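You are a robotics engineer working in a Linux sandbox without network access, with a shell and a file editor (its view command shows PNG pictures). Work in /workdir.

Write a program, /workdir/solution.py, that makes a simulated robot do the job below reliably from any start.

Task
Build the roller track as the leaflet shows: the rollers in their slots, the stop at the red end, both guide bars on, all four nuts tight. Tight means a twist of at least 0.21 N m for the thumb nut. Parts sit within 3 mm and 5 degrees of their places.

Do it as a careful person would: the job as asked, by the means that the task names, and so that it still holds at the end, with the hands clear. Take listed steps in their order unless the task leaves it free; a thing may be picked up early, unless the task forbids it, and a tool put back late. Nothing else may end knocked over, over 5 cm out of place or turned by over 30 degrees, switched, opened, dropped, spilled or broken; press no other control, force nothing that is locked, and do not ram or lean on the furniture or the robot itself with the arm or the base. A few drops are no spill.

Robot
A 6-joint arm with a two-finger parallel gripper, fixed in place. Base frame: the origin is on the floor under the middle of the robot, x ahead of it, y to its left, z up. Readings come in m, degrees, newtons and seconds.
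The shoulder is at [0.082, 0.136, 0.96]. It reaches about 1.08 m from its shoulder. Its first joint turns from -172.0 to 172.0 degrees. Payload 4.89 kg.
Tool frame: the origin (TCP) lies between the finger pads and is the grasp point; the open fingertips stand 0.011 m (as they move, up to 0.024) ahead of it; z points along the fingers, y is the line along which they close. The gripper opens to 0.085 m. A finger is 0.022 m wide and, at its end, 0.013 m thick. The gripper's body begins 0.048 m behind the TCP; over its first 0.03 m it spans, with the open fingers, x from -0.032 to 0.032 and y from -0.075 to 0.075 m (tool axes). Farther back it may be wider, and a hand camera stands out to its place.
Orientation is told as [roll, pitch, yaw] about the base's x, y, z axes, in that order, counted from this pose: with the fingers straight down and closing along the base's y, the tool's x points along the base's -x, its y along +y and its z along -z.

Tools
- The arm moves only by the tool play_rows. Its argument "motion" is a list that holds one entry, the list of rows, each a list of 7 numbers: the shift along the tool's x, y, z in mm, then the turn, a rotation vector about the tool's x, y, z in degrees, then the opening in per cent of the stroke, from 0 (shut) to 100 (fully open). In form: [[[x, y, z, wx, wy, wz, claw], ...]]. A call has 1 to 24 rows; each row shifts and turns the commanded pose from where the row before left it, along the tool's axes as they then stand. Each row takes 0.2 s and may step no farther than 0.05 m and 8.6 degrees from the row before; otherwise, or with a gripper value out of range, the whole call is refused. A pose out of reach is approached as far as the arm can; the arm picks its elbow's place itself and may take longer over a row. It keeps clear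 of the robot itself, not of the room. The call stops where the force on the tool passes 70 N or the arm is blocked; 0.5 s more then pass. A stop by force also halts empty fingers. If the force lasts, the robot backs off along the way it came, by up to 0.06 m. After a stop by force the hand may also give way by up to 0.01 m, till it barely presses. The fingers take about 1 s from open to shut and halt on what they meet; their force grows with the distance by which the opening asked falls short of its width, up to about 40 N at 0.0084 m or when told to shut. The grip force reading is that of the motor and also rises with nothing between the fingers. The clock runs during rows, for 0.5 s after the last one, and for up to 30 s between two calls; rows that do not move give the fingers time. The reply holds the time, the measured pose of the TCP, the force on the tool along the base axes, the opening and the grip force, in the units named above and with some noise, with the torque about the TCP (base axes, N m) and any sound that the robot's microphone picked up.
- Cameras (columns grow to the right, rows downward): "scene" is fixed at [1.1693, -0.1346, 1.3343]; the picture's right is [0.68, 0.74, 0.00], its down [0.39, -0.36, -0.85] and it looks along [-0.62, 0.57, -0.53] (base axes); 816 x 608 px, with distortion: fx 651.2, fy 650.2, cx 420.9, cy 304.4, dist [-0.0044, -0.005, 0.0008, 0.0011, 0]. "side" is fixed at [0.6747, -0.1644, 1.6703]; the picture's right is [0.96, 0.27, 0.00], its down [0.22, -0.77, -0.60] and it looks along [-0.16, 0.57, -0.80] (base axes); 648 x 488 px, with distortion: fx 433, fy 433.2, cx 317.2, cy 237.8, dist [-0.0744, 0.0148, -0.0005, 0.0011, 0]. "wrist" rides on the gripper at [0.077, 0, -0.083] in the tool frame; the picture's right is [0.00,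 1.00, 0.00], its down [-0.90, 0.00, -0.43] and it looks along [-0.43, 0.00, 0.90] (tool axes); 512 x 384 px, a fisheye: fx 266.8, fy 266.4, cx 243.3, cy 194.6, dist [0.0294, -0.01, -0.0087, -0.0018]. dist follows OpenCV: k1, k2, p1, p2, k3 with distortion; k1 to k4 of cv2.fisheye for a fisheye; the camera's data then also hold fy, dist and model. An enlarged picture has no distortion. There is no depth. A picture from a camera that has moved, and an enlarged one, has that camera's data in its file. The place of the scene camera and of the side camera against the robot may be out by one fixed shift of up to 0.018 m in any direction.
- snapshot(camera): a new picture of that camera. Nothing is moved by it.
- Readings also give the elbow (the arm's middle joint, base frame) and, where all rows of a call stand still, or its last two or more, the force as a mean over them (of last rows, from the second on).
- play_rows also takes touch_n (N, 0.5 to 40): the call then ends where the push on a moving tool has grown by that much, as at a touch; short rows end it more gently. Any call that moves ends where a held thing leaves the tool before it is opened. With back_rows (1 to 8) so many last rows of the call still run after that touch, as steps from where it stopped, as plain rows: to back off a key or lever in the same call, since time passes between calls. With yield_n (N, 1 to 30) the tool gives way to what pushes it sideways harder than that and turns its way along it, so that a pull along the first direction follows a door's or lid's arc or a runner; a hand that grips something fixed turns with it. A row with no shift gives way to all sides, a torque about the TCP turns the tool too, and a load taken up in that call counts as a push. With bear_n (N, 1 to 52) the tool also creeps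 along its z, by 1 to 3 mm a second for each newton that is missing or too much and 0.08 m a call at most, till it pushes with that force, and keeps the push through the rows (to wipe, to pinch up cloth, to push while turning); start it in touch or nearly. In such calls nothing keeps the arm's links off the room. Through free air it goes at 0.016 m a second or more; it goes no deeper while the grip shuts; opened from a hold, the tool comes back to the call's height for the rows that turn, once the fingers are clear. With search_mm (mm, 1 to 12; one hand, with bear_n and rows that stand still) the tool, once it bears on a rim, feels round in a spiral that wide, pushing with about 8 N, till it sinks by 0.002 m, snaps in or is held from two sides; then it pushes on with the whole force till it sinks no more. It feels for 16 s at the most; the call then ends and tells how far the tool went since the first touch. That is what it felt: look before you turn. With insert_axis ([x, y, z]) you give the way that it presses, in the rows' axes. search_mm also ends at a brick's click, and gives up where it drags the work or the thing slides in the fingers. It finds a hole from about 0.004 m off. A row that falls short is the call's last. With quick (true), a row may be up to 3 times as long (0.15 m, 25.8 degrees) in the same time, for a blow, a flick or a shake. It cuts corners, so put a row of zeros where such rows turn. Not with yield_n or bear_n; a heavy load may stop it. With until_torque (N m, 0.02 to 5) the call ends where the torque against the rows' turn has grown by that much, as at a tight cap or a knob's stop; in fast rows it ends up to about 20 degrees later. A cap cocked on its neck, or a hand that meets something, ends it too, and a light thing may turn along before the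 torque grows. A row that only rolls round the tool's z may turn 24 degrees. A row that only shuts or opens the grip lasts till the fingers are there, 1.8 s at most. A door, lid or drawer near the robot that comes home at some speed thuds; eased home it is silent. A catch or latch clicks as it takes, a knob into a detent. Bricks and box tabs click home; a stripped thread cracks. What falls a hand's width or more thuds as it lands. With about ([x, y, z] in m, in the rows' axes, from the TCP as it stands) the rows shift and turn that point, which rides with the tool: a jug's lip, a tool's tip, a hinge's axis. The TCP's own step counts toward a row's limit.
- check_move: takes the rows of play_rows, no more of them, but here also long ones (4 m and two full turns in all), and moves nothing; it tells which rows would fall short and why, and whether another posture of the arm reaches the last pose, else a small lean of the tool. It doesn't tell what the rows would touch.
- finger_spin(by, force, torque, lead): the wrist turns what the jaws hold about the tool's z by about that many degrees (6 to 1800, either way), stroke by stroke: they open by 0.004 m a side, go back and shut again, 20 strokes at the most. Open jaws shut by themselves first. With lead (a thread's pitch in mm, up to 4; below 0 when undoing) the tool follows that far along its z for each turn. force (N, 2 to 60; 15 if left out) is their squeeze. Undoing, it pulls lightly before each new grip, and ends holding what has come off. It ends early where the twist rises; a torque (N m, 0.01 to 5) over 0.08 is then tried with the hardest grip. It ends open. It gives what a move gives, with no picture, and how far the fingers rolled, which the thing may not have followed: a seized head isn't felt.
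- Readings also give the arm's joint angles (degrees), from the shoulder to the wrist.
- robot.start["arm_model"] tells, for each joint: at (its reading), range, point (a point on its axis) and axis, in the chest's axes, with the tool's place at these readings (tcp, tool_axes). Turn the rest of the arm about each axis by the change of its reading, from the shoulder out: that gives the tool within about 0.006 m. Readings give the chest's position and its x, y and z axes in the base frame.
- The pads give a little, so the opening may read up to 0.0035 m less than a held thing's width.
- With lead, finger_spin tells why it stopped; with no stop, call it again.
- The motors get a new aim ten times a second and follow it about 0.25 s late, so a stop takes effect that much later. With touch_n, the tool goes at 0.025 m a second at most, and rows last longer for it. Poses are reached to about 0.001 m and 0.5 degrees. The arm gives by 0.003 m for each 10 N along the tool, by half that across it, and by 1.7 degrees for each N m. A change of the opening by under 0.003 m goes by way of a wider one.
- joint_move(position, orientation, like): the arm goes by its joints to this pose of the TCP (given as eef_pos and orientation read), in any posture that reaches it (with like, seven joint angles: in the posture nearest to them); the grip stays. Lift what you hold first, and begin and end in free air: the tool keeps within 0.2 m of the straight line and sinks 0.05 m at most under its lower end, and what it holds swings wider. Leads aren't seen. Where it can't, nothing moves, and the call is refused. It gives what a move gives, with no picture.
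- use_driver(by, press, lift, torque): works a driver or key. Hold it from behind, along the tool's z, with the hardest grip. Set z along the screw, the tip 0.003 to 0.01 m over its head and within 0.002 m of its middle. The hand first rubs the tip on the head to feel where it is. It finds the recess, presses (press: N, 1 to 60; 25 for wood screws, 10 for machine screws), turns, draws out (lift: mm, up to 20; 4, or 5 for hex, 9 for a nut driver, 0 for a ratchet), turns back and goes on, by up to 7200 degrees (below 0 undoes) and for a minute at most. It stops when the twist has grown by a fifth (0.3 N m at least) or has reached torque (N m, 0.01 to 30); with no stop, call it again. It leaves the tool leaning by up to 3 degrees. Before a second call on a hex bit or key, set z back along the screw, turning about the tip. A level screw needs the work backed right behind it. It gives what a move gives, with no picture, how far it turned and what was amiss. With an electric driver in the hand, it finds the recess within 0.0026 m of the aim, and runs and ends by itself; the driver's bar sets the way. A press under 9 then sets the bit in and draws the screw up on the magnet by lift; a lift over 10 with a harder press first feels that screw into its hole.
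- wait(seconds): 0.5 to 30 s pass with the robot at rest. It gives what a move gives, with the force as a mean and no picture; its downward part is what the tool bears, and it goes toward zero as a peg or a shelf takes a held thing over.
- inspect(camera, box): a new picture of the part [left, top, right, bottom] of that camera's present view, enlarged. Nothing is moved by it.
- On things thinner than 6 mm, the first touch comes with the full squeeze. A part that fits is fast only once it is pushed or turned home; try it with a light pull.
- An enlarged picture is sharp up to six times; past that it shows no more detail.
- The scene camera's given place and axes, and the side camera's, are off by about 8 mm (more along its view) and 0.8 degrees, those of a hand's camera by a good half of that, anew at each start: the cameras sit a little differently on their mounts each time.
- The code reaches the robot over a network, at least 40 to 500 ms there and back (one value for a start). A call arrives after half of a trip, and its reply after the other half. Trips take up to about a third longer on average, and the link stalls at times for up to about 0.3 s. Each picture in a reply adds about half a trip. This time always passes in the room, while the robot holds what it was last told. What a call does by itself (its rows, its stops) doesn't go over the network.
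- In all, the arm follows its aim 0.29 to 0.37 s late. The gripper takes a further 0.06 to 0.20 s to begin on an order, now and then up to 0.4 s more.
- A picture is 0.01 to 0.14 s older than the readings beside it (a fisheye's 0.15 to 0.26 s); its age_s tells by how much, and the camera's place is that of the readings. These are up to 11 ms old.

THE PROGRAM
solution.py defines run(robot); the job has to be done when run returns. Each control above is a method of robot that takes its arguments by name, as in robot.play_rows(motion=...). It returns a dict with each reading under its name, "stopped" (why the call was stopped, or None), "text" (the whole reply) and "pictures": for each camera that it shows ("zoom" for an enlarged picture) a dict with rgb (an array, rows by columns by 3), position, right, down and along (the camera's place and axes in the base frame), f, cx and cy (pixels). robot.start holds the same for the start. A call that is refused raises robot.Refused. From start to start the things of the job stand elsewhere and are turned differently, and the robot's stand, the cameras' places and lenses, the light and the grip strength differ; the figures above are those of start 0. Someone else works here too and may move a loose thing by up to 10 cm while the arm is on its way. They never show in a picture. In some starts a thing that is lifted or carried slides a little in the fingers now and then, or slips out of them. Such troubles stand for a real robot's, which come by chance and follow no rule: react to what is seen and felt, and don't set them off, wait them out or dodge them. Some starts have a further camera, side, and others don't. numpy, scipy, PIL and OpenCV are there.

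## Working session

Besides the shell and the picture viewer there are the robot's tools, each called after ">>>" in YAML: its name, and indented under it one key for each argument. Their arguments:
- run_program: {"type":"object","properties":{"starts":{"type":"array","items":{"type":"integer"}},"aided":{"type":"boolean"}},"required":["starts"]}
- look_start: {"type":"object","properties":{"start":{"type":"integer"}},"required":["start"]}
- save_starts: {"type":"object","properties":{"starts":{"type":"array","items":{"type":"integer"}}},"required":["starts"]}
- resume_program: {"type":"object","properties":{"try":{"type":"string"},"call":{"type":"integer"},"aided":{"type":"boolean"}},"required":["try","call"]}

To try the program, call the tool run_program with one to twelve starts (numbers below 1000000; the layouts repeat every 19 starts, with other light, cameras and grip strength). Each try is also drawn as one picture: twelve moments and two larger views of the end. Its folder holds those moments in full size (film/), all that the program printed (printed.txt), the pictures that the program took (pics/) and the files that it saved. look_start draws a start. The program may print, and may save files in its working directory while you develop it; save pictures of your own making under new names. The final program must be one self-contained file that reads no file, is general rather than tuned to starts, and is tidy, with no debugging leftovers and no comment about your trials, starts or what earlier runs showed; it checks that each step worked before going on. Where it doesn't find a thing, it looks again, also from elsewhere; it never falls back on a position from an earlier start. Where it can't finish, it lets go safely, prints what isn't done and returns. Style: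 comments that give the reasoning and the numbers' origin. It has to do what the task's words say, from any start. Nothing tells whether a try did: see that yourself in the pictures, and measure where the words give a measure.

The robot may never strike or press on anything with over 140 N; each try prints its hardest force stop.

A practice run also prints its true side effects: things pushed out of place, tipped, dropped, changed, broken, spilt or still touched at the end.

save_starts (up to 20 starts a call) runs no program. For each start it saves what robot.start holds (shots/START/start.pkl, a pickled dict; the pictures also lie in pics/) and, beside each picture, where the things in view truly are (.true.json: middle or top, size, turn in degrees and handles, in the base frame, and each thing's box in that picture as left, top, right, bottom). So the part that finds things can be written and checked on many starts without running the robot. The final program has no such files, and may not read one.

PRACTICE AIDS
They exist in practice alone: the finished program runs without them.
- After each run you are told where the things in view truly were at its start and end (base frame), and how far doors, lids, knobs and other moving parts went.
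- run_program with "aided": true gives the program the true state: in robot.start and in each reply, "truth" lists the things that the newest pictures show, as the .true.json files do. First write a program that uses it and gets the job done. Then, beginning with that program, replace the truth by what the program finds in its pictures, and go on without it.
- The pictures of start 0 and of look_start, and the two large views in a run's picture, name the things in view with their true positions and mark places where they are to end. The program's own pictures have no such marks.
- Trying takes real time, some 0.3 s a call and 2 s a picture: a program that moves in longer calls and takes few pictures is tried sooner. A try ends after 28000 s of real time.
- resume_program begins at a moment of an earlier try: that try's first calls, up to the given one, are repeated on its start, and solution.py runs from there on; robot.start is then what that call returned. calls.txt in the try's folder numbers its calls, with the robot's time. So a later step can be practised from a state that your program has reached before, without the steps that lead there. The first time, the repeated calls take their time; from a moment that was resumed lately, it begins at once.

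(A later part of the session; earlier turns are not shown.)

```bash
cd /workdir && wc -l src/* && cat build.sh
```

```text
  164 src/00_head.py
  120 src/10_camera.py
  169 src/20_arm.py
  360 src/25_parts.py
  159 src/30_frame.py
  112 src/40_room.py
  239 src/50_bench.py
  308 src/55_pick.py
  219 src/60_job.py
 1850 total
#!/bin/bash
# usage: build.sh [final] [probe.py]  -> solution.py
cd /workdir
python3 - "$@" <<'P'
import glob,sys
args=sys.argv[1:];final='final' in args;args=[a for a in args if a!='final']
parts=[open(f).read().strip('\n') for f in sorted(glob.glob('src/*.py'))+args]
s='\n\n\n'.join(parts)+'\n'
if final:
    s=''.join(l for l in s.splitlines(True) if not l.rstrip().endswith('# DEV'))
    while '\n\n\n\n' in s: s=s.replace('\n\n\n\n','\n\n\n')
open('solution.py','w').write(s)
P
python3 -m py_compile solution.py
```

```bash
cd /workdir && cat src/00_head.py src/10_camera.py src/20_arm.py
```

```text
"""Builds the roller track: eight rollers, the end stop, two guide bars, four thumb nuts.

The wrist camera is first calibrated on the track's frame, which also gives the frame's place.
Each part is then found, looked at again just before the grasp, measured once more in the
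hand, set in by touch, and checked in a picture. Lengths are in m, angles in degrees.
"""
import itertools
from contextlib import suppress
from dataclasses import dataclass
from functools import cached_property

import cv2
import numpy as np
from scipy import ndimage
from scipy.optimize import least_squares
from scipy.spatial.transform import Rotation

MM = 0.001
UP = np.array([0.0, 0.0, 1.0])
BENCH_HEIGHT = 0.74  # a standard bench; only the first guess of the calibration

# The frame, measured in close pictures. Its axes: origin on the bench under its middle,
# x toward the red end, z up.
SLOT_X = np.arange(-4, 5) * 45 * MM  # eight roller slots, then the stop's
SLOT_FLOOR = 32 * MM
RAIL_Y, RAIL_HALF_WIDTH, RAIL_HALF_LENGTH, RAIL_TOP = 91 * MM, 11 * MM, 200 * MM, 45 * MM
RAIL_INNER = RAIL_Y - RAIL_HALF_WIDTH
STUD_X, STUD_TOP = 157.5 * MM, 74 * MM
AXLE, ROLLER_TOP, STOP_TOP, BAR_TOP = 36 * MM, 48.5 * MM, 74 * MM, 61 * MM  # heights when built in
THREAD_START = 67 * MM  # a nut's foot drops this low on its stud before the thread takes it
CROSS_PIECES = [(-170 * MM, 15 * MM, 5.5 * MM), (0.0, 15 * MM, 5.5 * MM),  # x, half width, top
                (180 * MM, 12 * MM, SLOT_FLOOR)]  # the last is the red one


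class Failure(Exception):
    """The job cannot be finished."""


class Mishap(Exception):
    """A step went wrong, and may be begun again."""


# ---------------------------------------------------------------------------- geometry

def unit(vector):
    return vector / np.maximum(np.linalg.norm(vector, axis=-1, keepdims=True), 1e-12)


def wrap(angle):
    return (angle + 180.0) % 360.0 - 180.0


def turn(axis, angle):
    return Rotation.from_rotvec(np.asarray(axis, float) * angle, degrees=True).as_matrix()


def heading(vector):
    return np.degrees(np.arctan2(vector[1], vector[0]))


def level(angle):
    """The level unit vector with this heading."""
    return turn(UP, angle)[:, 0]


def swing(start, end):
    """The rotation vector of the shortest turn from one direction to another."""
    axis = np.cross(start, end)
    return unit(axis) * np.degrees(np.arctan2(np.linalg.norm(axis), np.dot(start, end)))


def soften(misses, scale):
    """Misses whose squares grow only slowly beyond scale, so that stray points count little."""
    return np.sign(misses) * scale * np.sqrt(np.log1p((misses / scale) ** 2))


class Pose:
    """A place p and axes R (as columns); it maps its own coordinates to the outer ones."""

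    def __init__(self, p, R):
        self.p, self.R = np.array(p, float), np.array(R, float)

    def __call__(self, points):
        return np.asarray(points, float) @ self.R.T + self.p

    def __matmul__(self, other):
        return Pose(self(other.p), self.R @ other.R)

    def inverse(self):
        return Pose(-self.R.T @ self.p, self.R.T)

    def local(self, points):
        return (np.asarray(points, float) - self.p) @ self.R

    def shifted(self, shift):
        return Pose(self.p + shift, self.R)

    def raised(self, height):
        return self.shifted(height * UP)

    def backed(self, distance):
        """Drawn back along its own z: for the tool, against the way the fingers point."""
        return self.shifted(-distance * self.R[:, 2])

    def turn_to(self, other):
        """How far (radians) the other pose is turned against this one."""
        return Rotation.from_matrix(self.R.T @ other.R).magnitude()

    def nudged(self, step):
        """Shifted (mm) and turned (degrees) along its own axes."""
        return self @ Pose(np.asarray(step[:3]) * MM, turn(step[3:], 1.0))


ORIGIN = Pose([0, 0, 0], np.eye(3))
NOWHERE = np.zeros((0, 3))
FINGERS_DOWN = np.diag([-1.0, 1.0, -1.0])


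def tool_axes(yaw, lean=(0.0, 0.0, 0.0)):
    """Fingers down and the camera looking toward yaw, then leaned by a rotation vector."""
    return turn(lean, 1.0) @ turn(UP, yaw) @ FINGERS_DOWN


def lean_toward(direction, angle):
    """The lean that swings the fingertips toward this heading."""
    return np.cross(-UP, level(direction)) * angle


def box(xs, ys, zs):
    return np.array(list(itertools.product(xs, ys, zs)), float)


def rounded_box(half, radius):
    corner = np.asarray(half) - radius + radius * unit(box((0, 1), (0, 1), (0, 1))[1:])
    return np.vstack([signs * corner for signs in box((-1, 1), (-1, 1), (-1, 1))])


def cylinder(radius, half_length, axis):
    """Two rings of points; the axis is x (0) or z (2)."""
    rings = [[radius * np.cos(a), radius * np.sin(a), z] for z in (-half_length, half_length)
             for a in np.arange(32) * np.pi / 16]
    return np.roll(rings, 1 if axis == 0 else 0, axis=1)


# ---------------------------------------------------------------------------- the hand

FULL_OPENING = 85.6 * MM
FINGER_HALF_WIDTH, FINGER_THICKNESS = 11 * MM, 13 * MM


def tip_reach(opening):
    """How far the fingertips stand ahead of the TCP, found by touching the bench."""
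    return np.interp(opening / MM, [0, 15, 30, 43, 60, 85], [23.9, 24.2, 23.6, 22.1, 18.8, 10.8]) * MM


def hand_outline(opening):
    """Convex bodies that cover the hand in the wrist camera's picture, in the tool's axes."""
    inner, tip = opening / 2 / MM, tip_reach(opening) / MM
    finger = box((-11.5, 11.5), (inner - 0.3, inner + 15), (tip - 38, tip + 1))
    knuckle = box((-19, 19), (inner + 4, inner + 34), (tip - 50, tip - 32))
    links = np.vstack([box((-19, 19), (inner + 3, inner + 45), (tip - 45,)),
                       box((-19, 19), (8, 78), (-60,))])
    palm = box((-32, 15), (0, 40), (-60, -50))
    return [body * [1, side, 1] * MM for body in (finger, knuckle, links, palm) for side in (-1, 1)]
# ---------------------------------------------------------------------------- pictures

class View:
    """A picture with its camera; the camera's axes are right, down and along."""

    def __init__(self, picture, tint=(1.0, 1.0, 1.0)):
        self.tint = np.asarray(tint, np.float32)  # the bench's colour, which counts as grey
        self.tool, self.opening = None, 0.0  # the hand, in a picture of the wrist camera
        self.rgb = np.ascontiguousarray(picture["rgb"])
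        axes = np.array([picture["right"], picture["down"], picture["along"]], float).T
        self.stated = Pose(picture["position"], Rotation.from_matrix(axes).as_matrix())
        self.camera = self.stated
        self.focal = np.array([picture["f"], picture.get("fy", picture["f"])])
        self.centre = np.array([picture["cx"], picture["cy"]])
        # The fixed cameras only give a first hint, so their slight distortion is ignored.
        self.fisheye = np.array(picture["dist"]) if picture.get("model") == "fisheye" else None
        self.size = np.array(self.rgb.shape[1::-1])

    def _bend(self, angle):
        return angle * (1 + np.polyval([*self.fisheye[::-1], 0.0], angle ** 2))

    def project(self, points, camera=None):
        seen = (camera or self.camera).local(points)
        flat, depth = seen[..., :2], seen[..., 2:]
        if self.fisheye is None:
            return flat / np.maximum(depth, MM) * self.focal + self.centre
        angle = np.arctan2(np.linalg.norm(flat, axis=-1, keepdims=True), depth)
        return unit(flat) * self._bend(np.minimum(angle, 1.3)) * self.focal + self.centre

    def flatten(self, pixels):
        """Where the pixels' rays meet the plane one unit ahead of the camera."""
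        flat = (np.asarray(pixels, float) - self.centre) / self.focal
        if self.fisheye is None:
            return flat
        radius = np.linalg.norm(flat, axis=-1, keepdims=True)
        angle = radius
        for _ in range(6):
            angle = angle + radius - self._bend(angle)
        return unit(flat) * np.tan(np.minimum(angle, 1.3))

    def rays(self, pixels):
        flat = self.flatten(pixels)
        return unit(np.concatenate([flat, np.ones_like(flat[..., :1])], axis=-1)) @ self.camera.R.T

    def at_height(self, pixels, height):
        rays = self.rays(pixels)
        drop = np.minimum(rays[..., 2:], -0.05)  # rays to the horizon end far away
        return self.camera.p + rays * (height - self.camera.p[2]) / drop

    def inside(self, pixels, margin=2):
        return np.all((pixels >= margin) & (pixels <= self.size - 1 - margin), axis=-1)

    def sees(self, points, margin=2):
        pixels = self.project(points)
        column, row = np.moveaxis(np.clip(np.round(pixels), 0, self.size - 1).astype(int), -1, 0)
        return self.inside(pixels, margin) & ~self.hidden[row, column]

    @cached_property
    def balanced(self):
        return cv2.GaussianBlur(self.rgb.astype(np.float32), (0, 0), 0.7) / self.tint

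    @cached_property
    def hidden(self):
        """Where the hand or the lens's rim covers the picture."""
        mask = np.zeros(self.size[::-1], np.uint8)
        if self.fisheye is not None:
            rows, columns = np.indices(mask.shape)
            mask[np.hypot(columns - self.centre[0], rows - self.centre[1]) > self.focal[0]] = 1
        if self.tool is not None:
            for corners in hand_outline(self.opening):
                self.paint(mask, self.tool(corners))
        return mask > 0

    @cached_property
    def colours(self):
        """Masks by the ratios of red and blue to green, which shade and brightness don't alter."""
        red, green, blue = np.moveaxis(np.log(self.balanced + 6), 2, 0)  # 6 calms dark pixels
        warm, cool = red - green, blue - green
        light, grey = self.balanced.mean(axis=2), np.hypot(warm, cool) < 0.2
        bench = np.percentile(light[grey & ~self.hidden], 60) if np.any(grey & ~self.hidden) else 0.0
        masks = {"blue": cool - warm > 0.42,
                 "red": warm + 0.6 * cool > 0.45,
                 "yellow": (cool < -0.4) & (warm < -0.29 * cool),
                 "brass": (warm - cool > 0.2) & (cool < -0.12),
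                 "paper": (warm > 0.035) & (np.abs(cool) < 0.12),
                 "grey": grey, "bare": grey & (light > 0.65 * bench),
                 "black": (np.hypot(warm, cool) < 0.35) & (light < 0.58 * bench)}
        masks["black"] &= ~masks["brass"]
        masks["wood"] = ndimage.binary_opening(masks["brass"] & ~masks["yellow"], iterations=2)
        return {name: mask & ~self.hidden for name, mask in masks.items()}

    def paint(self, mask, corners, value=1):
        """Fills the picture of the convex body with these corners."""
        pixels = np.clip(self.project(corners), -4000, 4000)
        if self.fisheye is not None:  # straight edges bend, so follow them in steps
            ring = corners[cv2.convexHull(pixels.astype(np.float32), returnPoints=False)[:, 0]]
            pixels = self.project(np.linspace(ring, np.roll(ring, -1, axis=0), 9, axis=1))
            cv2.fillPoly(mask, [np.round(pixels.reshape(-1, 2)).astype(np.int32)], value)
        else:
            cv2.fillConvexPoly(mask, cv2.convexHull(np.round(pixels).astype(np.int32)), value)
        return mask

    def cover(self, corners):
        return self.paint(np.zeros(self.size[::-1], np.uint8), corners) > 0


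def sample(image, pixels):
    """The image's values at a 2-D array of pixels, interpolated; 0 outside."""
    pixels = np.clip(pixels, -9, 9999).astype(np.float32)
    return cv2.remap(image, pixels[..., 0], pixels[..., 1], cv2.INTER_LINEAR)


def shown_as(colour, points, views):
    """For each point, whether any of the views shows this colour there."""
    return np.any([sample(view.colours[colour] * 1.0, view.project(points)[None])[0] > 0.9
                   for view in views], axis=0)


def widened(mask, pixels):
    return cv2.dilate(mask.astype(np.uint8), np.ones((2 * pixels + 1,) * 2, np.uint8)) > 0
# ---------------------------------------------------------------------------- the arm

STILL = np.zeros(6)  # a step that only gives the arm or the fingers time
SLOW_TURN = np.array([0, 0, 0, 0, 0, 2])  # a step of a clockwise turn at 10 degrees a second
STROKE = 72  # of a quick turn: three rows that roll as far as a row may


def split(R):
    """The yaw and the lean of these tool axes; the inverse of tool_axes."""
    lean = swing(-UP, R[:, 2])
    return heading((turn(lean, -1.0) @ R @ FINGERS_DOWN)[:, 0]), lean


class Arm:
    """Straight moves of the tool, the grip, and pictures of the wrist camera."""

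    def __init__(self, robot):
        self.robot, self.claw = robot, 100.0
        self._note(robot.start)
        self.rim = View(robot.start["pictures"]["wrist"])  # the lens, for aiming enlargements
        self.lens = self.pose.inverse() @ self.rim.stated
        self.mount = ORIGIN  # the camera's true pose within its stated one, once calibrated
        self.tint = np.ones(3)
        # The links' lengths, from the joints' axes in the robot's own model.
        model = robot.start["arm_model"]
        points, axes = np.array(model["point"]), np.array(model["axis"])
        self.shoulder = points[0] + robot.start["chest position"]
        self.sideways = (model["tcp"] - points[0]) @ axes[1]
        in_plane = points - np.outer(points @ axes[1], axes[1])
        self.span = sum(np.linalg.norm(in_plane[i] - in_plane[j]) for i, j in ((1, 3), (3, 4)))
        self.wrist_link = np.linalg.norm(np.cross(points[6] - points[5], axes[6]))
        self.hand_length = (model["tcp"] - points[5]) @ axes[6]

    def _note(self, reply):
        self.reply, self.width = reply, reply["grip_width"]
        if "passed its limit" in (reply.get("stopped") or ""):  # DEV
            import traceback  # DEV
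            log("FORCE", [f.name for f in traceback.extract_stack()[-6:]], reply["time_s"])  # DEV
        self.force = np.array(reply.get("mean force", reply["contact_force"]), float)
        turned = Rotation.from_euler("xyz", reply["orientation"], degrees=True).as_matrix()
        self.pose = Pose(reply["eef_pos"], turned @ FINGERS_DOWN)
        return reply

    def forearm(self, pose):
        """The forearm's end from the shoulder at this pose, the first joint's angle, the wrist's link."""
        wrist = pose([0, 0, -self.hand_length]) - self.shoulder
        radius = max(np.hypot(*wrist[:2]), 1.1 * self.sideways)
        first = heading(wrist) - np.degrees(np.arcsin(self.sideways / radius))
        link = unit(np.cross(pose.R[:, 2], level(first + 90)))
        return wrist - self.sideways * level(first + 90) - self.wrist_link * link, first, link

    def posture(self, pose):
        """The first and the last joint's angle at this pose, and the reach left to spare."""
        end, first, link = self.forearm(pose)
        return first, -heading(pose.R.T @ -link), self.span - np.linalg.norm(end)

    def wrist_clears(self, pose, points):
        """A leaned hand brings the wrist's housings low; they reach 60 mm from their axis."""
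        end, first, _ = self.forearm(pose)
        points, axis = points - self.shoulder - end, level(first + 90)
        nearest = np.outer(np.clip(points @ axis, 0, self.sideways), axis)
        return np.linalg.norm(points - nearest, axis=1).min() > 70 * MM

    def reaches(self, pose):
        """A nearly straight arm moves poorly, so 8 mm of the reach stay unused."""
        _, last, spare = self.posture(pose)
        return spare > 8 * MM and abs(last) < 168

    def within_reach(self, pose):
        """The pose, drawn toward the shoulder as far as the arm needs it."""
        inward = -level(heading(pose.p - self.shoulder))
        for _ in range(3):
            pose = pose.shifted(inward * max(0.0, 10 * MM - self.posture(pose)[2]))
        return pose

    def play(self, steps, **options):
        """Plays steps (mm, degrees) with the present grip; gives why it stopped, or None."""
        rows = [[*map(float, step), float(self.claw)] for step in steps]
        for start in range(0, len(rows), 24):
            if self._note(self.robot.play_rows(motion=[rows[start:start + 24]], **options))["stopped"]:
                break
        return self.reply["stopped"]

    def steps(self, targets, stride):
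        """Steps through the targets, turning the way that keeps the last joint in its range."""
        steps, start = [], self.pose
        for target in targets:
            (yaw, lean), (end_yaw, end_lean) = split(start.R), split(target.R)
            (first, last, _), (end_first, end_last, _) = self.posture(start), self.posture(target)
            by_joints = (end_first - first) - (end_last - last)
            spin = by_joints + wrap(end_yaw - yaw - by_joints)
            angle = np.hypot(spin, np.linalg.norm(end_lean - lean))
            count = int(np.ceil(max(np.linalg.norm(target.p - start.p) / stride, angle / 8, 1e-9)))
            here = start
            for share in np.arange(1, count + 1) / count:
                there = Pose(start.p + share * (target.p - start.p),
                             tool_axes(yaw + share * spin, lean + share * (end_lean - lean)))
                step = here.inverse() @ there
                steps.append([*step.p / MM, *Rotation.from_matrix(step.R).as_rotvec(degrees=True)])
                here = there
            start = target
        return steps

    def move(self, *targets, stride=45 * MM):
        """Moves through free air, and comes to rest."""
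        stopped = self.play(self.steps(targets, stride) + [STILL] * 2)
        if stopped or np.linalg.norm(self.pose.p - targets[-1].p) > 15 * MM:
            raise Mishap(stopped or "a move fell short")

    def settle(self, target, tolerance=0.3 * MM):
        """The joints stick by about a millimetre, but the readings are true: correct by them."""
        for _ in range(5):
            x, y, z = target.local(self.pose.p)
            if max(np.hypot(x, y), abs(z) / 2, 0.1 * target.turn_to(self.pose)) < tolerance:  # a part's end is 0.1 m out
                break
            self.move(target, stride=10 * MM)

    def back_off(self, distance):
        self.move(self.within_reach(self.pose.backed(distance)), stride=15 * MM)

    def feel(self, target, force):
        """Moves slowly toward the target until the push grows by force; says if it did."""
        return bool(self.play(self.steps([target], 3 * MM), touch_n=force))

    def grip(self, opening):
        self.claw = float(np.clip(100 * opening / FULL_OPENING, 0, 100))
        return self.play([STILL] * 3)

    def search(self, radius):
        """Bears down on the rim of a hole, and feels round for the hole."""
        down = (-UP @ self.pose.R).tolist()
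        self.play([STILL] * 3, bear_n=6, search_mm=radius / MM, insert_axis=down)

    def spin(self, opening, torque):
        """One quick clockwise stroke: shuts, turns, opens, turns back. Says if the twist stopped it."""
        rest, ahead = [STILL] * 2, [np.array([0, 0, 0, 0, 0, STROKE / 3])] * 3
        self.claw = 0.0
        stopped = self.play(rest + ahead + rest, until_torque=torque)
        log("  stroke", stopped and stopped[:60], self.force, self.reply["ft_torque"], self.width / MM, self.reply["time_s"])  # DEV
        self.claw = 100 * opening / FULL_OPENING
        return self.play(rest + [-step for step in ahead if not stopped]) or stopped

    def turn_until(self, angle, torque):
        """Turns slowly clockwise; says if the twist reached this torque."""
        twist = np.mean([self.robot.wait(seconds=0.5)["ft_torque"][2] for _ in range(4)])  # it is noisy
        stopped = self.play([SLOW_TURN] * (angle // 2), until_torque=max(0.1, float(torque - twist)))
        return "torque" in (stopped or "")

    def _view(self, picture):
        view = View(picture, self.tint)
        view.camera = view.stated @ self.mount
        view.tool, view.opening = view.stated @ self.lens.inverse(), self.width
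        return view

    def picture(self):
        return self._view(self.robot.snapshot(camera="wrist")["pictures"]["wrist"])

    def close_up(self, point, half):
        """An enlarged picture round this point, half so many pixels to each side."""
        pixel = self.rim.project(np.asarray(point), self.pose @ self.lens @ self.mount)
        pixel = np.clip(pixel, half, self.rim.size - half).astype(int)
        area = [int(edge) for edge in (*(pixel - half), *(pixel + half))]
        return self._view(self.robot.inspect(camera="wrist", box=area)["pictures"]["zoom"])

    def vantage(self, point, height, yaw, slant=10.0, lean=0.0):
        """The tool pose whose camera sees the point from this height, slant degrees ahead."""
        R = tool_axes(yaw, lean_toward(yaw, lean))
        camera = point + height * (UP - np.tan(np.radians(slant)) * level(yaw))
        return Pose(camera - R @ self.lens.p, R)
```

```bash
cd /workdir && cat src/25_parts.py
```

```text
# ---------------------------------------------------------------------------- the parts

@dataclass(eq=False)
class Kind:
    """A kind of part. Its axes: origin in its middle, x along it, z up."""
    name: str
    colour: str
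    body: np.ndarray  # the convex body of that colour
    half: np.ndarray  # half its whole length, width and height
    tips: float  # how high over its middle the fingertips are to grip it
    grips: tuple  # where along it it may be gripped, the best first
    pitch: float  # how far the hand may lean along it,
    roll: float  # and across it
    entry: float = 0.0  # how far above its place it is still clear of the frame


ROLLER = Kind("roller", "blue", cylinder(12.5 * MM, 73 * MM, 0), np.array([98, 12.5, 12.5]) * MM,
              -7 * MM, (0, 20 * MM, 40 * MM, 55 * MM), 30, 16, 25 * MM)
STOP = Kind("end stop", "red", rounded_box((78, 7.9, 21), 1.8) * MM, np.array([98, 8, 21]) * MM,
            -2 * MM, (0, 20 * MM, 40 * MM), 30, 24, 17 * MM)
# The fingers must come down between two rollers, which lie 45 mm apart.
BAR = Kind("guide bar", "yellow", box((-200, 200), (-10, 10), (-8, 8)) * MM, np.array([200, 10, 8]) * MM,
           -5 * MM, (67.5 * MM, 112.5 * MM), 0, 0, 33 * MM)
# A nut is as dark as the frame and the fingers, so it is known by the brass ring in its top.
NUT = Kind("thumb nut", "brass", cylinder(4.5 * MM, 0, 2) + 9 * MM * UP, np.array([14, 14, 9]) * MM,
           -4 * MM, (0,), 50, 0, 11 * MM)
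KNOB = cylinder(13.5 * MM, 6 * MM, 2) + 3 * MM * UP  # a nut's black knob,
COLLAR = cylinder(8 * MM, 3 * MM, 2) - 6 * MM * UP  # and the brass collar under it
# A nut that has fallen may rest on the rims of both, on its side or upside down.
NUT_ATTITUDES = [turn(UP, yaw) @ turn((0, 1, 0), tilt) for tilt in range(0, 181, 45)
                 for yaw in range(0, 360, 15 if tilt % 180 else 360)]
NUT_MATCH = 680  # mm2; a nut in full view gives about 900, shaded wood up to 600
# The stop or a bar may fall on its side. Its axes then still have z up.
TIPPED = {STOP: Kind("end stop", "red", STOP.body[:, [0, 2, 1]], STOP.half[[0, 2, 1]],
                     -3 * MM, STOP.grips, 30, 0),
          BAR: Kind("guide bar", "yellow", BAR.body[:, [0, 2, 1]], BAR.half[[0, 2, 1]],
                    3 * MM, (0, 40 * MM, 80 * MM), 0, 0)}


def upright(pose):
    return pose.R[2, 2] > 0.99


def righting_pitch(axis):
    """The hand's pitch at which a held nut with this axis (tool's axes) stands most upright.

    Gives also the tilt that is left. Beyond these pitches the camera or the palm meets the bench.
    """
    pitch = np.degrees(np.arctan2(axis[0], -axis[2]))
    return np.clip(pitch, -25, 50), abs(pitch - np.clip(pitch, -25, 50))


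def strips(view, colour, height, length, width):
    """Straight strips of this colour, taken to lie at this height."""
    labels, _ = ndimage.label(view.colours[colour])
    found = []
    for label in np.flatnonzero(np.bincount(labels.ravel())[1:] > 120) + 1:
        pixels = np.argwhere(labels == label)[:, ::-1]
        points = view.at_height(pixels[::1 + len(pixels) // 3000], height)[:, :2]
        points = points[np.linalg.norm(points - view.camera.p[:2], axis=1) < 2.5]
        enough = max(40, len(points) // 6)
        while len(points) > enough:  # parts that touch make one patch: peel them off in turn
            best = np.zeros(len(points), bool)
            for angle in range(0, 180, 2):
                across = points @ level(angle)[:2]
                order = np.sort(across)
                start = order[np.argmax(np.searchsorted(order, order + width) - np.arange(len(order)))]
                if np.sum((across >= start) & (across < start + width)) > best.sum():
                    best = (across >= start) & (across < start + width)
            middle = points[best].mean(axis=0)
            axis = np.linalg.svd(points[best] - middle, full_matrices=False)[2][0]
            along, across = (points - middle) @ axis, (points - middle) @ [-axis[1], axis[0]]
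            low, high = np.percentile(along[best], [0.3, 99.7])
            if 0.4 * length < high - low < 1.5 * length and across[best].std() > 3.5 * MM:
                middle += axis * (low + high) / 2
                found.append(Pose([*middle, height], turn(UP, heading(axis))))
            points = points[~best & (np.abs(across) > 0.7 * width)]
    return found


def spots(view, mask, height, least, most):
    """The middles of the mask's patches that have a radius in this range at this height."""
    labels, _ = ndimage.label(mask)
    found = []
    for label, window in enumerate(ndimage.find_objects(labels), 1):
        pixels = np.argwhere(labels[window] == label)[:, ::-1] + [window[1].start, window[0].start]
        points = view.at_height(pixels, height)
        if least < np.linalg.norm(points - points.mean(axis=0), axis=1).max() < most:
            found.append(points.mean(axis=0))
    return found


def rings(view, height):
    """Small brass spots at this height in the middle of a grey disc that stands out dark."""
    light = view.balanced.mean(axis=2)
    circle = cylinder(1.0, 0, 2)[None, :32]
    found = []
    for middle in spots(view, widened(view.colours["brass"], 1), height, 2 * MM, 11 * MM):
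        disc, beyond = (view.project(middle + circle * radius * MM) for radius in (9.5, 24))
        darkest, dark = np.percentile(sample(light, disc), [15, 85])
        if (sample(view.colours["grey"] * 1.0, disc).mean() > 0.85 and darkest > 0.5 * dark
                and np.mean(sample(light, beyond) > 1.15 * dark) > 0.4):
            found.append(middle)
    return found


def match_nut(view, middle):
    """Lays a drawing of a nut in each attitude on the black and the brass near this point.

    Gives for each how well it covers them (mm2, brass counting double), and on which ray.
    """
    step, reach, half = 0.5 * MM, 28, 36  # the drawing's pixel; in pixels, its play and its size
    plane = Pose(middle, turn(swing(UP, unit(view.camera.p - middle)), 1.0))
    xs, ys = np.meshgrid(*[np.arange(-reach - half, reach + half + 1) * step] * 2)
    masks = np.dstack([view.colours["black"], view.colours["brass"]]).astype(np.float32)
    seen = 2 * sample(masks, view.project(plane(np.dstack([xs, ys, 0 * xs])))) - 1
    scores, rays = [], []
    for attitude in NUT_ATTITUDES:
        axes = plane.R.T @ attitude
        layers = [(COLLAR, (0, 2)), (KNOB, (1, 0)), (NUT.body, (0, 2))]
        drawing = np.zeros((2 * half + 1, 2 * half + 1, 2), np.float32)
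        for body, weights in layers if axes[2, 2] > 0 else layers[1::-1]:  # the farthest first
            corners = np.round(body @ axes[:2].T / step + half).astype(np.int32)
            cv2.fillConvexPoly(drawing, cv2.convexHull(corners), weights)
        drawn = drawing.any(axis=2)
        drawing[widened(drawn, 6) & ~widened(drawn, 2)] = (-1, -0.5)  # round it both colours end
        _, best, _, at = cv2.minMaxLoc(cv2.matchTemplate(seen, drawing, cv2.TM_CCORR))
        scores.append(best * (step / MM) ** 2)
        rays.append(unit(plane([*(np.array(at) - reach) * step, 0]) - view.camera.p))
    return np.array(scores), rays


def fallen_nuts(view, height):
    """The brass or black spots at this height on which a drawing of a nut fits."""
    black = ndimage.binary_opening(view.colours["black"], iterations=2)
    found = (spots(view, view.colours["brass"], height, 4 * MM, 14 * MM)
             + spots(view, black, height, 9 * MM, 22 * MM))
    return [Pose(middle, np.eye(3)) for middle in found if match_nut(view, middle)[0].max() > NUT_MATCH]


def sight(view, kind, height):
    """Rough poses of the parts of this kind in a view, if their middles lie at this height."""
    if kind is NUT:
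        return [Pose(top - NUT.half[2] * UP, np.eye(3)) for top in rings(view, height + NUT.half[2])]
    return strips(view, kind.colour, height, 2 * kind.body[:, 0].max(), 2.6 * kind.half[1:].max())


def outline_points(view, kind, pose):
    """Points on the rim of the part's colour near where it should be, to a fraction of a pixel."""
    mask = view.colours[kind.colour]
    labels, _ = ndimage.label(mask)
    touched = np.bincount(labels[view.cover(pose(kind.body))], minlength=1)
    touched[0] = 0
    mask = ndimage.binary_fill_holes(np.isin(labels, np.flatnonzero(touched > 0.1 * touched.max())))
    rim = mask & ~ndimage.binary_erosion(mask, border_value=1) & ~widened(view.hidden, 4)
    rim &= view.cover(pose(kind.body + np.sign(kind.body) * [30 * MM, 10 * MM, 0]))
    pixels = np.argwhere(rim)[:, ::-1].astype(float)
    pixels = pixels[view.inside(pixels, 5)]
    pixels = pixels[::1 + 2 * (len(pixels) // 700)]  # an odd stride takes from both sides
    if len(pixels) < 20:
        return np.zeros((0, 2))
    # A mask's rim depends on the colours beside it; the steepest change across it does not.
    soft = cv2.GaussianBlur(mask.astype(np.float32), (0, 0), 2.0)
    outward = -unit(sample(np.dstack(np.gradient(soft)[::-1]), pixels[None])[0])
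    steps = np.arange(-2.5, 4.1, 0.5)
    profile = sample(view.balanced, pixels[:, None] + outward[:, None] * steps[:, None])
    profile -= 0.8 * profile.mean(axis=2, keepdims=True)  # grey edges near by must not draw it off
    change = np.linalg.norm(np.gradient(profile, axis=1), axis=2)
    weight = np.maximum(change - 0.7 * change.max(axis=1, keepdims=True), 0) + 1e-6
    return pixels + outward * (weight @ steps / weight.sum(axis=1))[:, None]


def hull_misses(corners, rays):
    """How far (mm) rays pass outside a convex body; all in the camera's axes."""
    flat = corners[:, :2] / np.maximum(corners[:, 2:], 5 * MM)
    ring = corners[cv2.convexHull(flat.astype(np.float32), returnPoints=False)[:, 0]]
    normals = unit(np.cross(np.roll(ring, -1, axis=0), ring))  # of the planes through the rim
    return np.max(rays @ normals.T, axis=1) * np.linalg.norm(corners.mean(axis=0)) / MM


def outline_misses(view, flat, kind, pose):
    """How far (mm) the rays through the flattened points pass outside the part's colour."""
    rays = unit(np.column_stack([flat, np.ones(len(flat))]))
    if kind is ROLLER:  # its blue ends at the black caps, on the side that faces the camera
        eye, rays = pose.local(view.camera.p), rays @ view.camera.R.T @ pose.R
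        half, radius = kind.body.max(axis=0)[:2]
        slant = np.linalg.norm(rays[:, 1:], axis=1)
        nearest = -(rays[:, 1:] @ eye[1:]) / slant ** 2
        aside = np.linalg.norm(eye[1:] + nearest[:, None] * rays[:, 1:], axis=1)
        met = nearest - np.sqrt(np.maximum(radius ** 2 - aside ** 2, (0.3 * radius) ** 2)) / slant
        return np.maximum(aside - radius, (np.abs(eye[0] + met * rays[:, 0]) - half) * slant) / MM
    # A box's side may lie in deep shade, and then the rim of its top is what shows.
    whole, top = (hull_misses(view.camera.local(pose(body)), rays)
                  for body in (kind.body, kind.body[kind.body[:, 2] > 0]))
    return np.where(np.abs(top) < np.abs(whole), top, whole)


def fit_part(kind, views, guess, spread):
    """The pose whose outline lies best on the part's in all the views, and its mean miss (mm).

    spread says how far (mm, degrees) the part may be from the guess along its own axes.
    Where no pose fits, it gives None for the pose.
    """
    def misses(step, scale):
        pose = guess.nudged(step[:6])
        # A view's points share their errors, so each view counts as about ten measurements.
        found = [soften(outline_misses(view, flat, kind, pose) - step[6], scale) * np.sqrt(10 / len(flat))
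                 for view, flat in outlines]
        return np.concatenate(found + [0.2 * step / spread])

    outlines = [(view, view.flatten(outline_points(view, kind, guess))) for view in views]
    if min(len(flat) for _, flat in outlines) < 20:
        return None, np.inf
    spread = np.array([*spread, 0.15])  # blur makes the whole outline a little fat or thin
    # Only the ends tell the place along the part, and only from near by: try a range first.
    slides = [np.array([x, 0, 0, 0, 0, 0, 0.0]) for x in np.linspace(-2, 2, 17) * spread[0]]
    fits = []
    for step in sorted(slides, key=lambda step: np.sum(misses(step, 3.0)[:-7] ** 2))[:2]:
        for scale in (3.0, 1.0, 0.4):
            result = least_squares(misses, step, args=(scale,), max_nfev=25, x_scale=spread)
            step = result.x
        fits.append((result.cost, len(fits), step))
    pose, misfit = guess.nudged(min(fits)[2][:6]), 0.0
    for view, flat in outlines:
        place = view.cover(pose(kind.body)) & ~view.hidden
        miss = np.abs(outline_misses(view, flat, kind, pose))
        if place.sum() < 100 or view.colours[kind.colour][place].mean() < 0.6 or np.median(miss) > 1.5:
            return None, np.inf
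        misfit += np.minimum(miss, 2.0).mean() / len(outlines)
    return pose, misfit


def find_rim(view, face, span, radius, marked):
    """Lays a circle on the rim of what is marked, within a span (x, y) of the middle of a face.

    Gives its shift along the face, and how much more is marked just inside it than outside.
    """
    step = 0.15 * MM
    half, play = int((radius + 2 * MM) / step), (np.array(span) / step).astype(int)
    xs, ys = np.meshgrid(*[np.arange(-count, count + 1) * step for count in play + half])
    marks = marked(sample(view.balanced, view.project(face(np.dstack([xs, ys, 0 * xs])))))
    beyond = np.hypot(*np.mgrid[-half:half + 1, -half:half + 1]) * step - radius
    inner, outer = (-1.2 * MM < beyond) & (beyond < 0), (0 <= beyond) & (beyond < 2 * MM)
    pattern = (inner / inner.sum() - outer / outer.sum()).astype(np.float32)
    _, contrast, _, at = cv2.minMaxLoc(cv2.matchTemplate(np.clip(marks, 0, 1), pattern, cv2.TM_CCORR))
    return (np.array(at) - play) * step, contrast


def slide_to_hole(view, bar):
    """The bar slid along itself so that a hole lies where this view shows one, or None.

    Its ends are too far apart for one close picture, and the holes are what has to fit.
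    """
    def paler(colour):  # than the bar's top; so are the hole's wall and what shows through it
        yellow = colour[..., 1] - colour[..., 2]
        return (0.9 - yellow / max(np.median(yellow), 20.0)) / 0.3

    hole = np.sign(bar.local(view.camera.p)[0]) * STUD_X
    for slide in np.array([0, 45, -45, 90, -90]) * MM:  # the sheen varies, so each look is short
        face = bar @ Pose([hole + slide, 0, BAR.half[2]], np.eye(3))
        shift, contrast = find_rim(view, face, (26 * MM, 1.5 * MM), 4 * MM, paler)
        log("  hole", slide / MM, shift / MM, contrast)  # DEV
        if contrast > 0.55:  # a hole gives about 0.8, the bar's end 0.2
            return bar.shifted((slide + shift[0]) * bar.R[:, 0])
    return None


def slide_to_ring(view, nut):
    """The nut slid across itself so that its brass ring lies where this view shows it, or None."""
    def brassy(colour):
        return np.log((colour[..., 0] + 6) / (colour[..., 2] + 6)) / 0.4

    # The bore shows more or less of its brass wall, so only the ring's outer rim is matched.
    face = nut @ Pose(NUT.half[2] * UP, np.eye(3))
    shift, contrast = find_rim(view, face, (10 * MM, 10 * MM), 4.5 * MM, brassy)
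    nut = Pose(nut([*shift, 0]), nut.R)
    top = view.project(nut(NUT.body * [2, 2, 1]))[None]  # the yellow of a bar is not ringed in grey
    log("ring", contrast, float(sample(view.colours["grey"] * 1.0, top).mean()))  # DEV
    return nut if contrast > 0.3 and sample(view.colours["grey"] * 1.0, top).mean() > 0.5 else None


def measure(kind, views, guess, spread):
    """The pose of a part that is known to lie near the guess, or None."""
    if kind is NUT:
        return slide_to_ring(views[-1], guess) if upright(guess) else guess
    part, _ = fit_part(kind, views, guess, spread)
    return slide_to_hole(views[-1], part) if kind is BAR and part is not None else part


def on_ray(view, pose, height):
    """The level pose at this height that shows at the same spot of the view."""
    return Pose(view.at_height(view.project(pose.p), height), turn(UP, heading(pose.R[:, 0])))


def crossing(views, rays, lowest):
    """Where the rays of two views meet; a point that is nearly as low as it can be is put there."""
    eye = views[0].camera.p
    distance, _ = np.linalg.pinv(np.column_stack([rays[0], -rays[1]])) @ (views[1].camera.p - eye)
    if eye[2] + distance * rays[0][2] < lowest + 3.5 * MM:
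        distance = (lowest - eye[2]) / rays[0][2]
    return eye + distance * rays[0]


def study_nut(views, rough, bench):
    """The pose of a nut from two views, or None. Where it stands upright, its ring tells it best."""
    trials = [[match_nut(view, on_ray(views[0], rough, bench + height).p) for view in views]
              for height in (0.01, 0.035, 0.06)]
    (scores, first), (others, second) = max(trials, key=lambda trial: np.max(trial[0][0] + trial[1][0]))
    scores = (scores + others) / 2
    best = 0 if scores[0] > 0.85 * scores.max() else np.argmax(scores)
    log("  nut", int(best), int(scores[0]), int(scores[1:].max()), int(np.argmax(scores[1:]) + 1))  # DEV
    attitude = NUT_ATTITUDES[best]
    depth = -np.min(np.vstack([KNOB, COLLAR]) @ attitude[2])
    nut = Pose(crossing(views, [first[best], second[best]], bench + depth), attitude)
    if best:
        return nut if scores[best] > NUT_MATCH else None
    seen = [slide_to_ring(view, nut) for view in views]
    if None in seen:
        return None
    rays = [unit(nut(NUT.half[2] * UP) - view.camera.p) for view, nut in zip(views, seen)]
    return Pose(crossing(views, rays, bench + 2 * depth) - depth * UP, attitude)


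def study(kind, views, rough, bench):
    """How a loose part lies, from two views: its kind as it lies, and its pose or None.

    It is tried upright and on its side, on the bench and on top of other things.
    """
    if kind is NUT:
        return kind, study_nut(views, rough, bench)
    found, best, least = kind, None, 1.0
    rises = (8 * MM if kind is ROLLER else 0.0, 25 * MM, RAIL_TOP)  # a holder lifts a roller by 14 mm
    for rise, lying in itertools.product(rises, (kind, TIPPED.get(kind))):
        if lying is not None and least > 0.35:  # the outline is no sharper than that
            guess = on_ray(views[0], rough, bench + lying.half[2] + rise)
            part, misfit = fit_part(lying, views, guess, [8, 5, 8, 0.01 if kind is ROLLER else 1, 4, 5])
            log("  trial", lying is kind, rise, misfit)  # DEV
            if misfit < least:
                found, best, least = lying, part, misfit
    if best is not None and best.p[2] < bench + found.half[2] + 2.5 * MM:
        best = on_ray(views[0], best, bench + found.half[2])
    return found, best


def squared(kind, held):
    """A part's pose in the tool's axes once the flat pads have centred and straightened it."""
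    side = np.array([0.0, np.sign(held.R[1, 1]), 0.0])
    R = held.R if kind is NUT else turn(swing(held.R[:, 1], side), 1.0) @ held.R
    return Pose(held.p * [1, 0, 1], R)


def apart(kind, one, other):
    """How far two sightings are apart; a long part may be seen only in part."""
    along, across, _ = np.abs(one.local(other.p))
    return np.hypot(max(0.0, along - 0.5 * kind.half[0] * (kind is BAR)), across)


def same_part(kind, one, other):
    along, across, _ = np.abs(one.local(other.p))
    return along < 1.2 * kind.half[0] and across < 1.6 * kind.half[1:].max()
```

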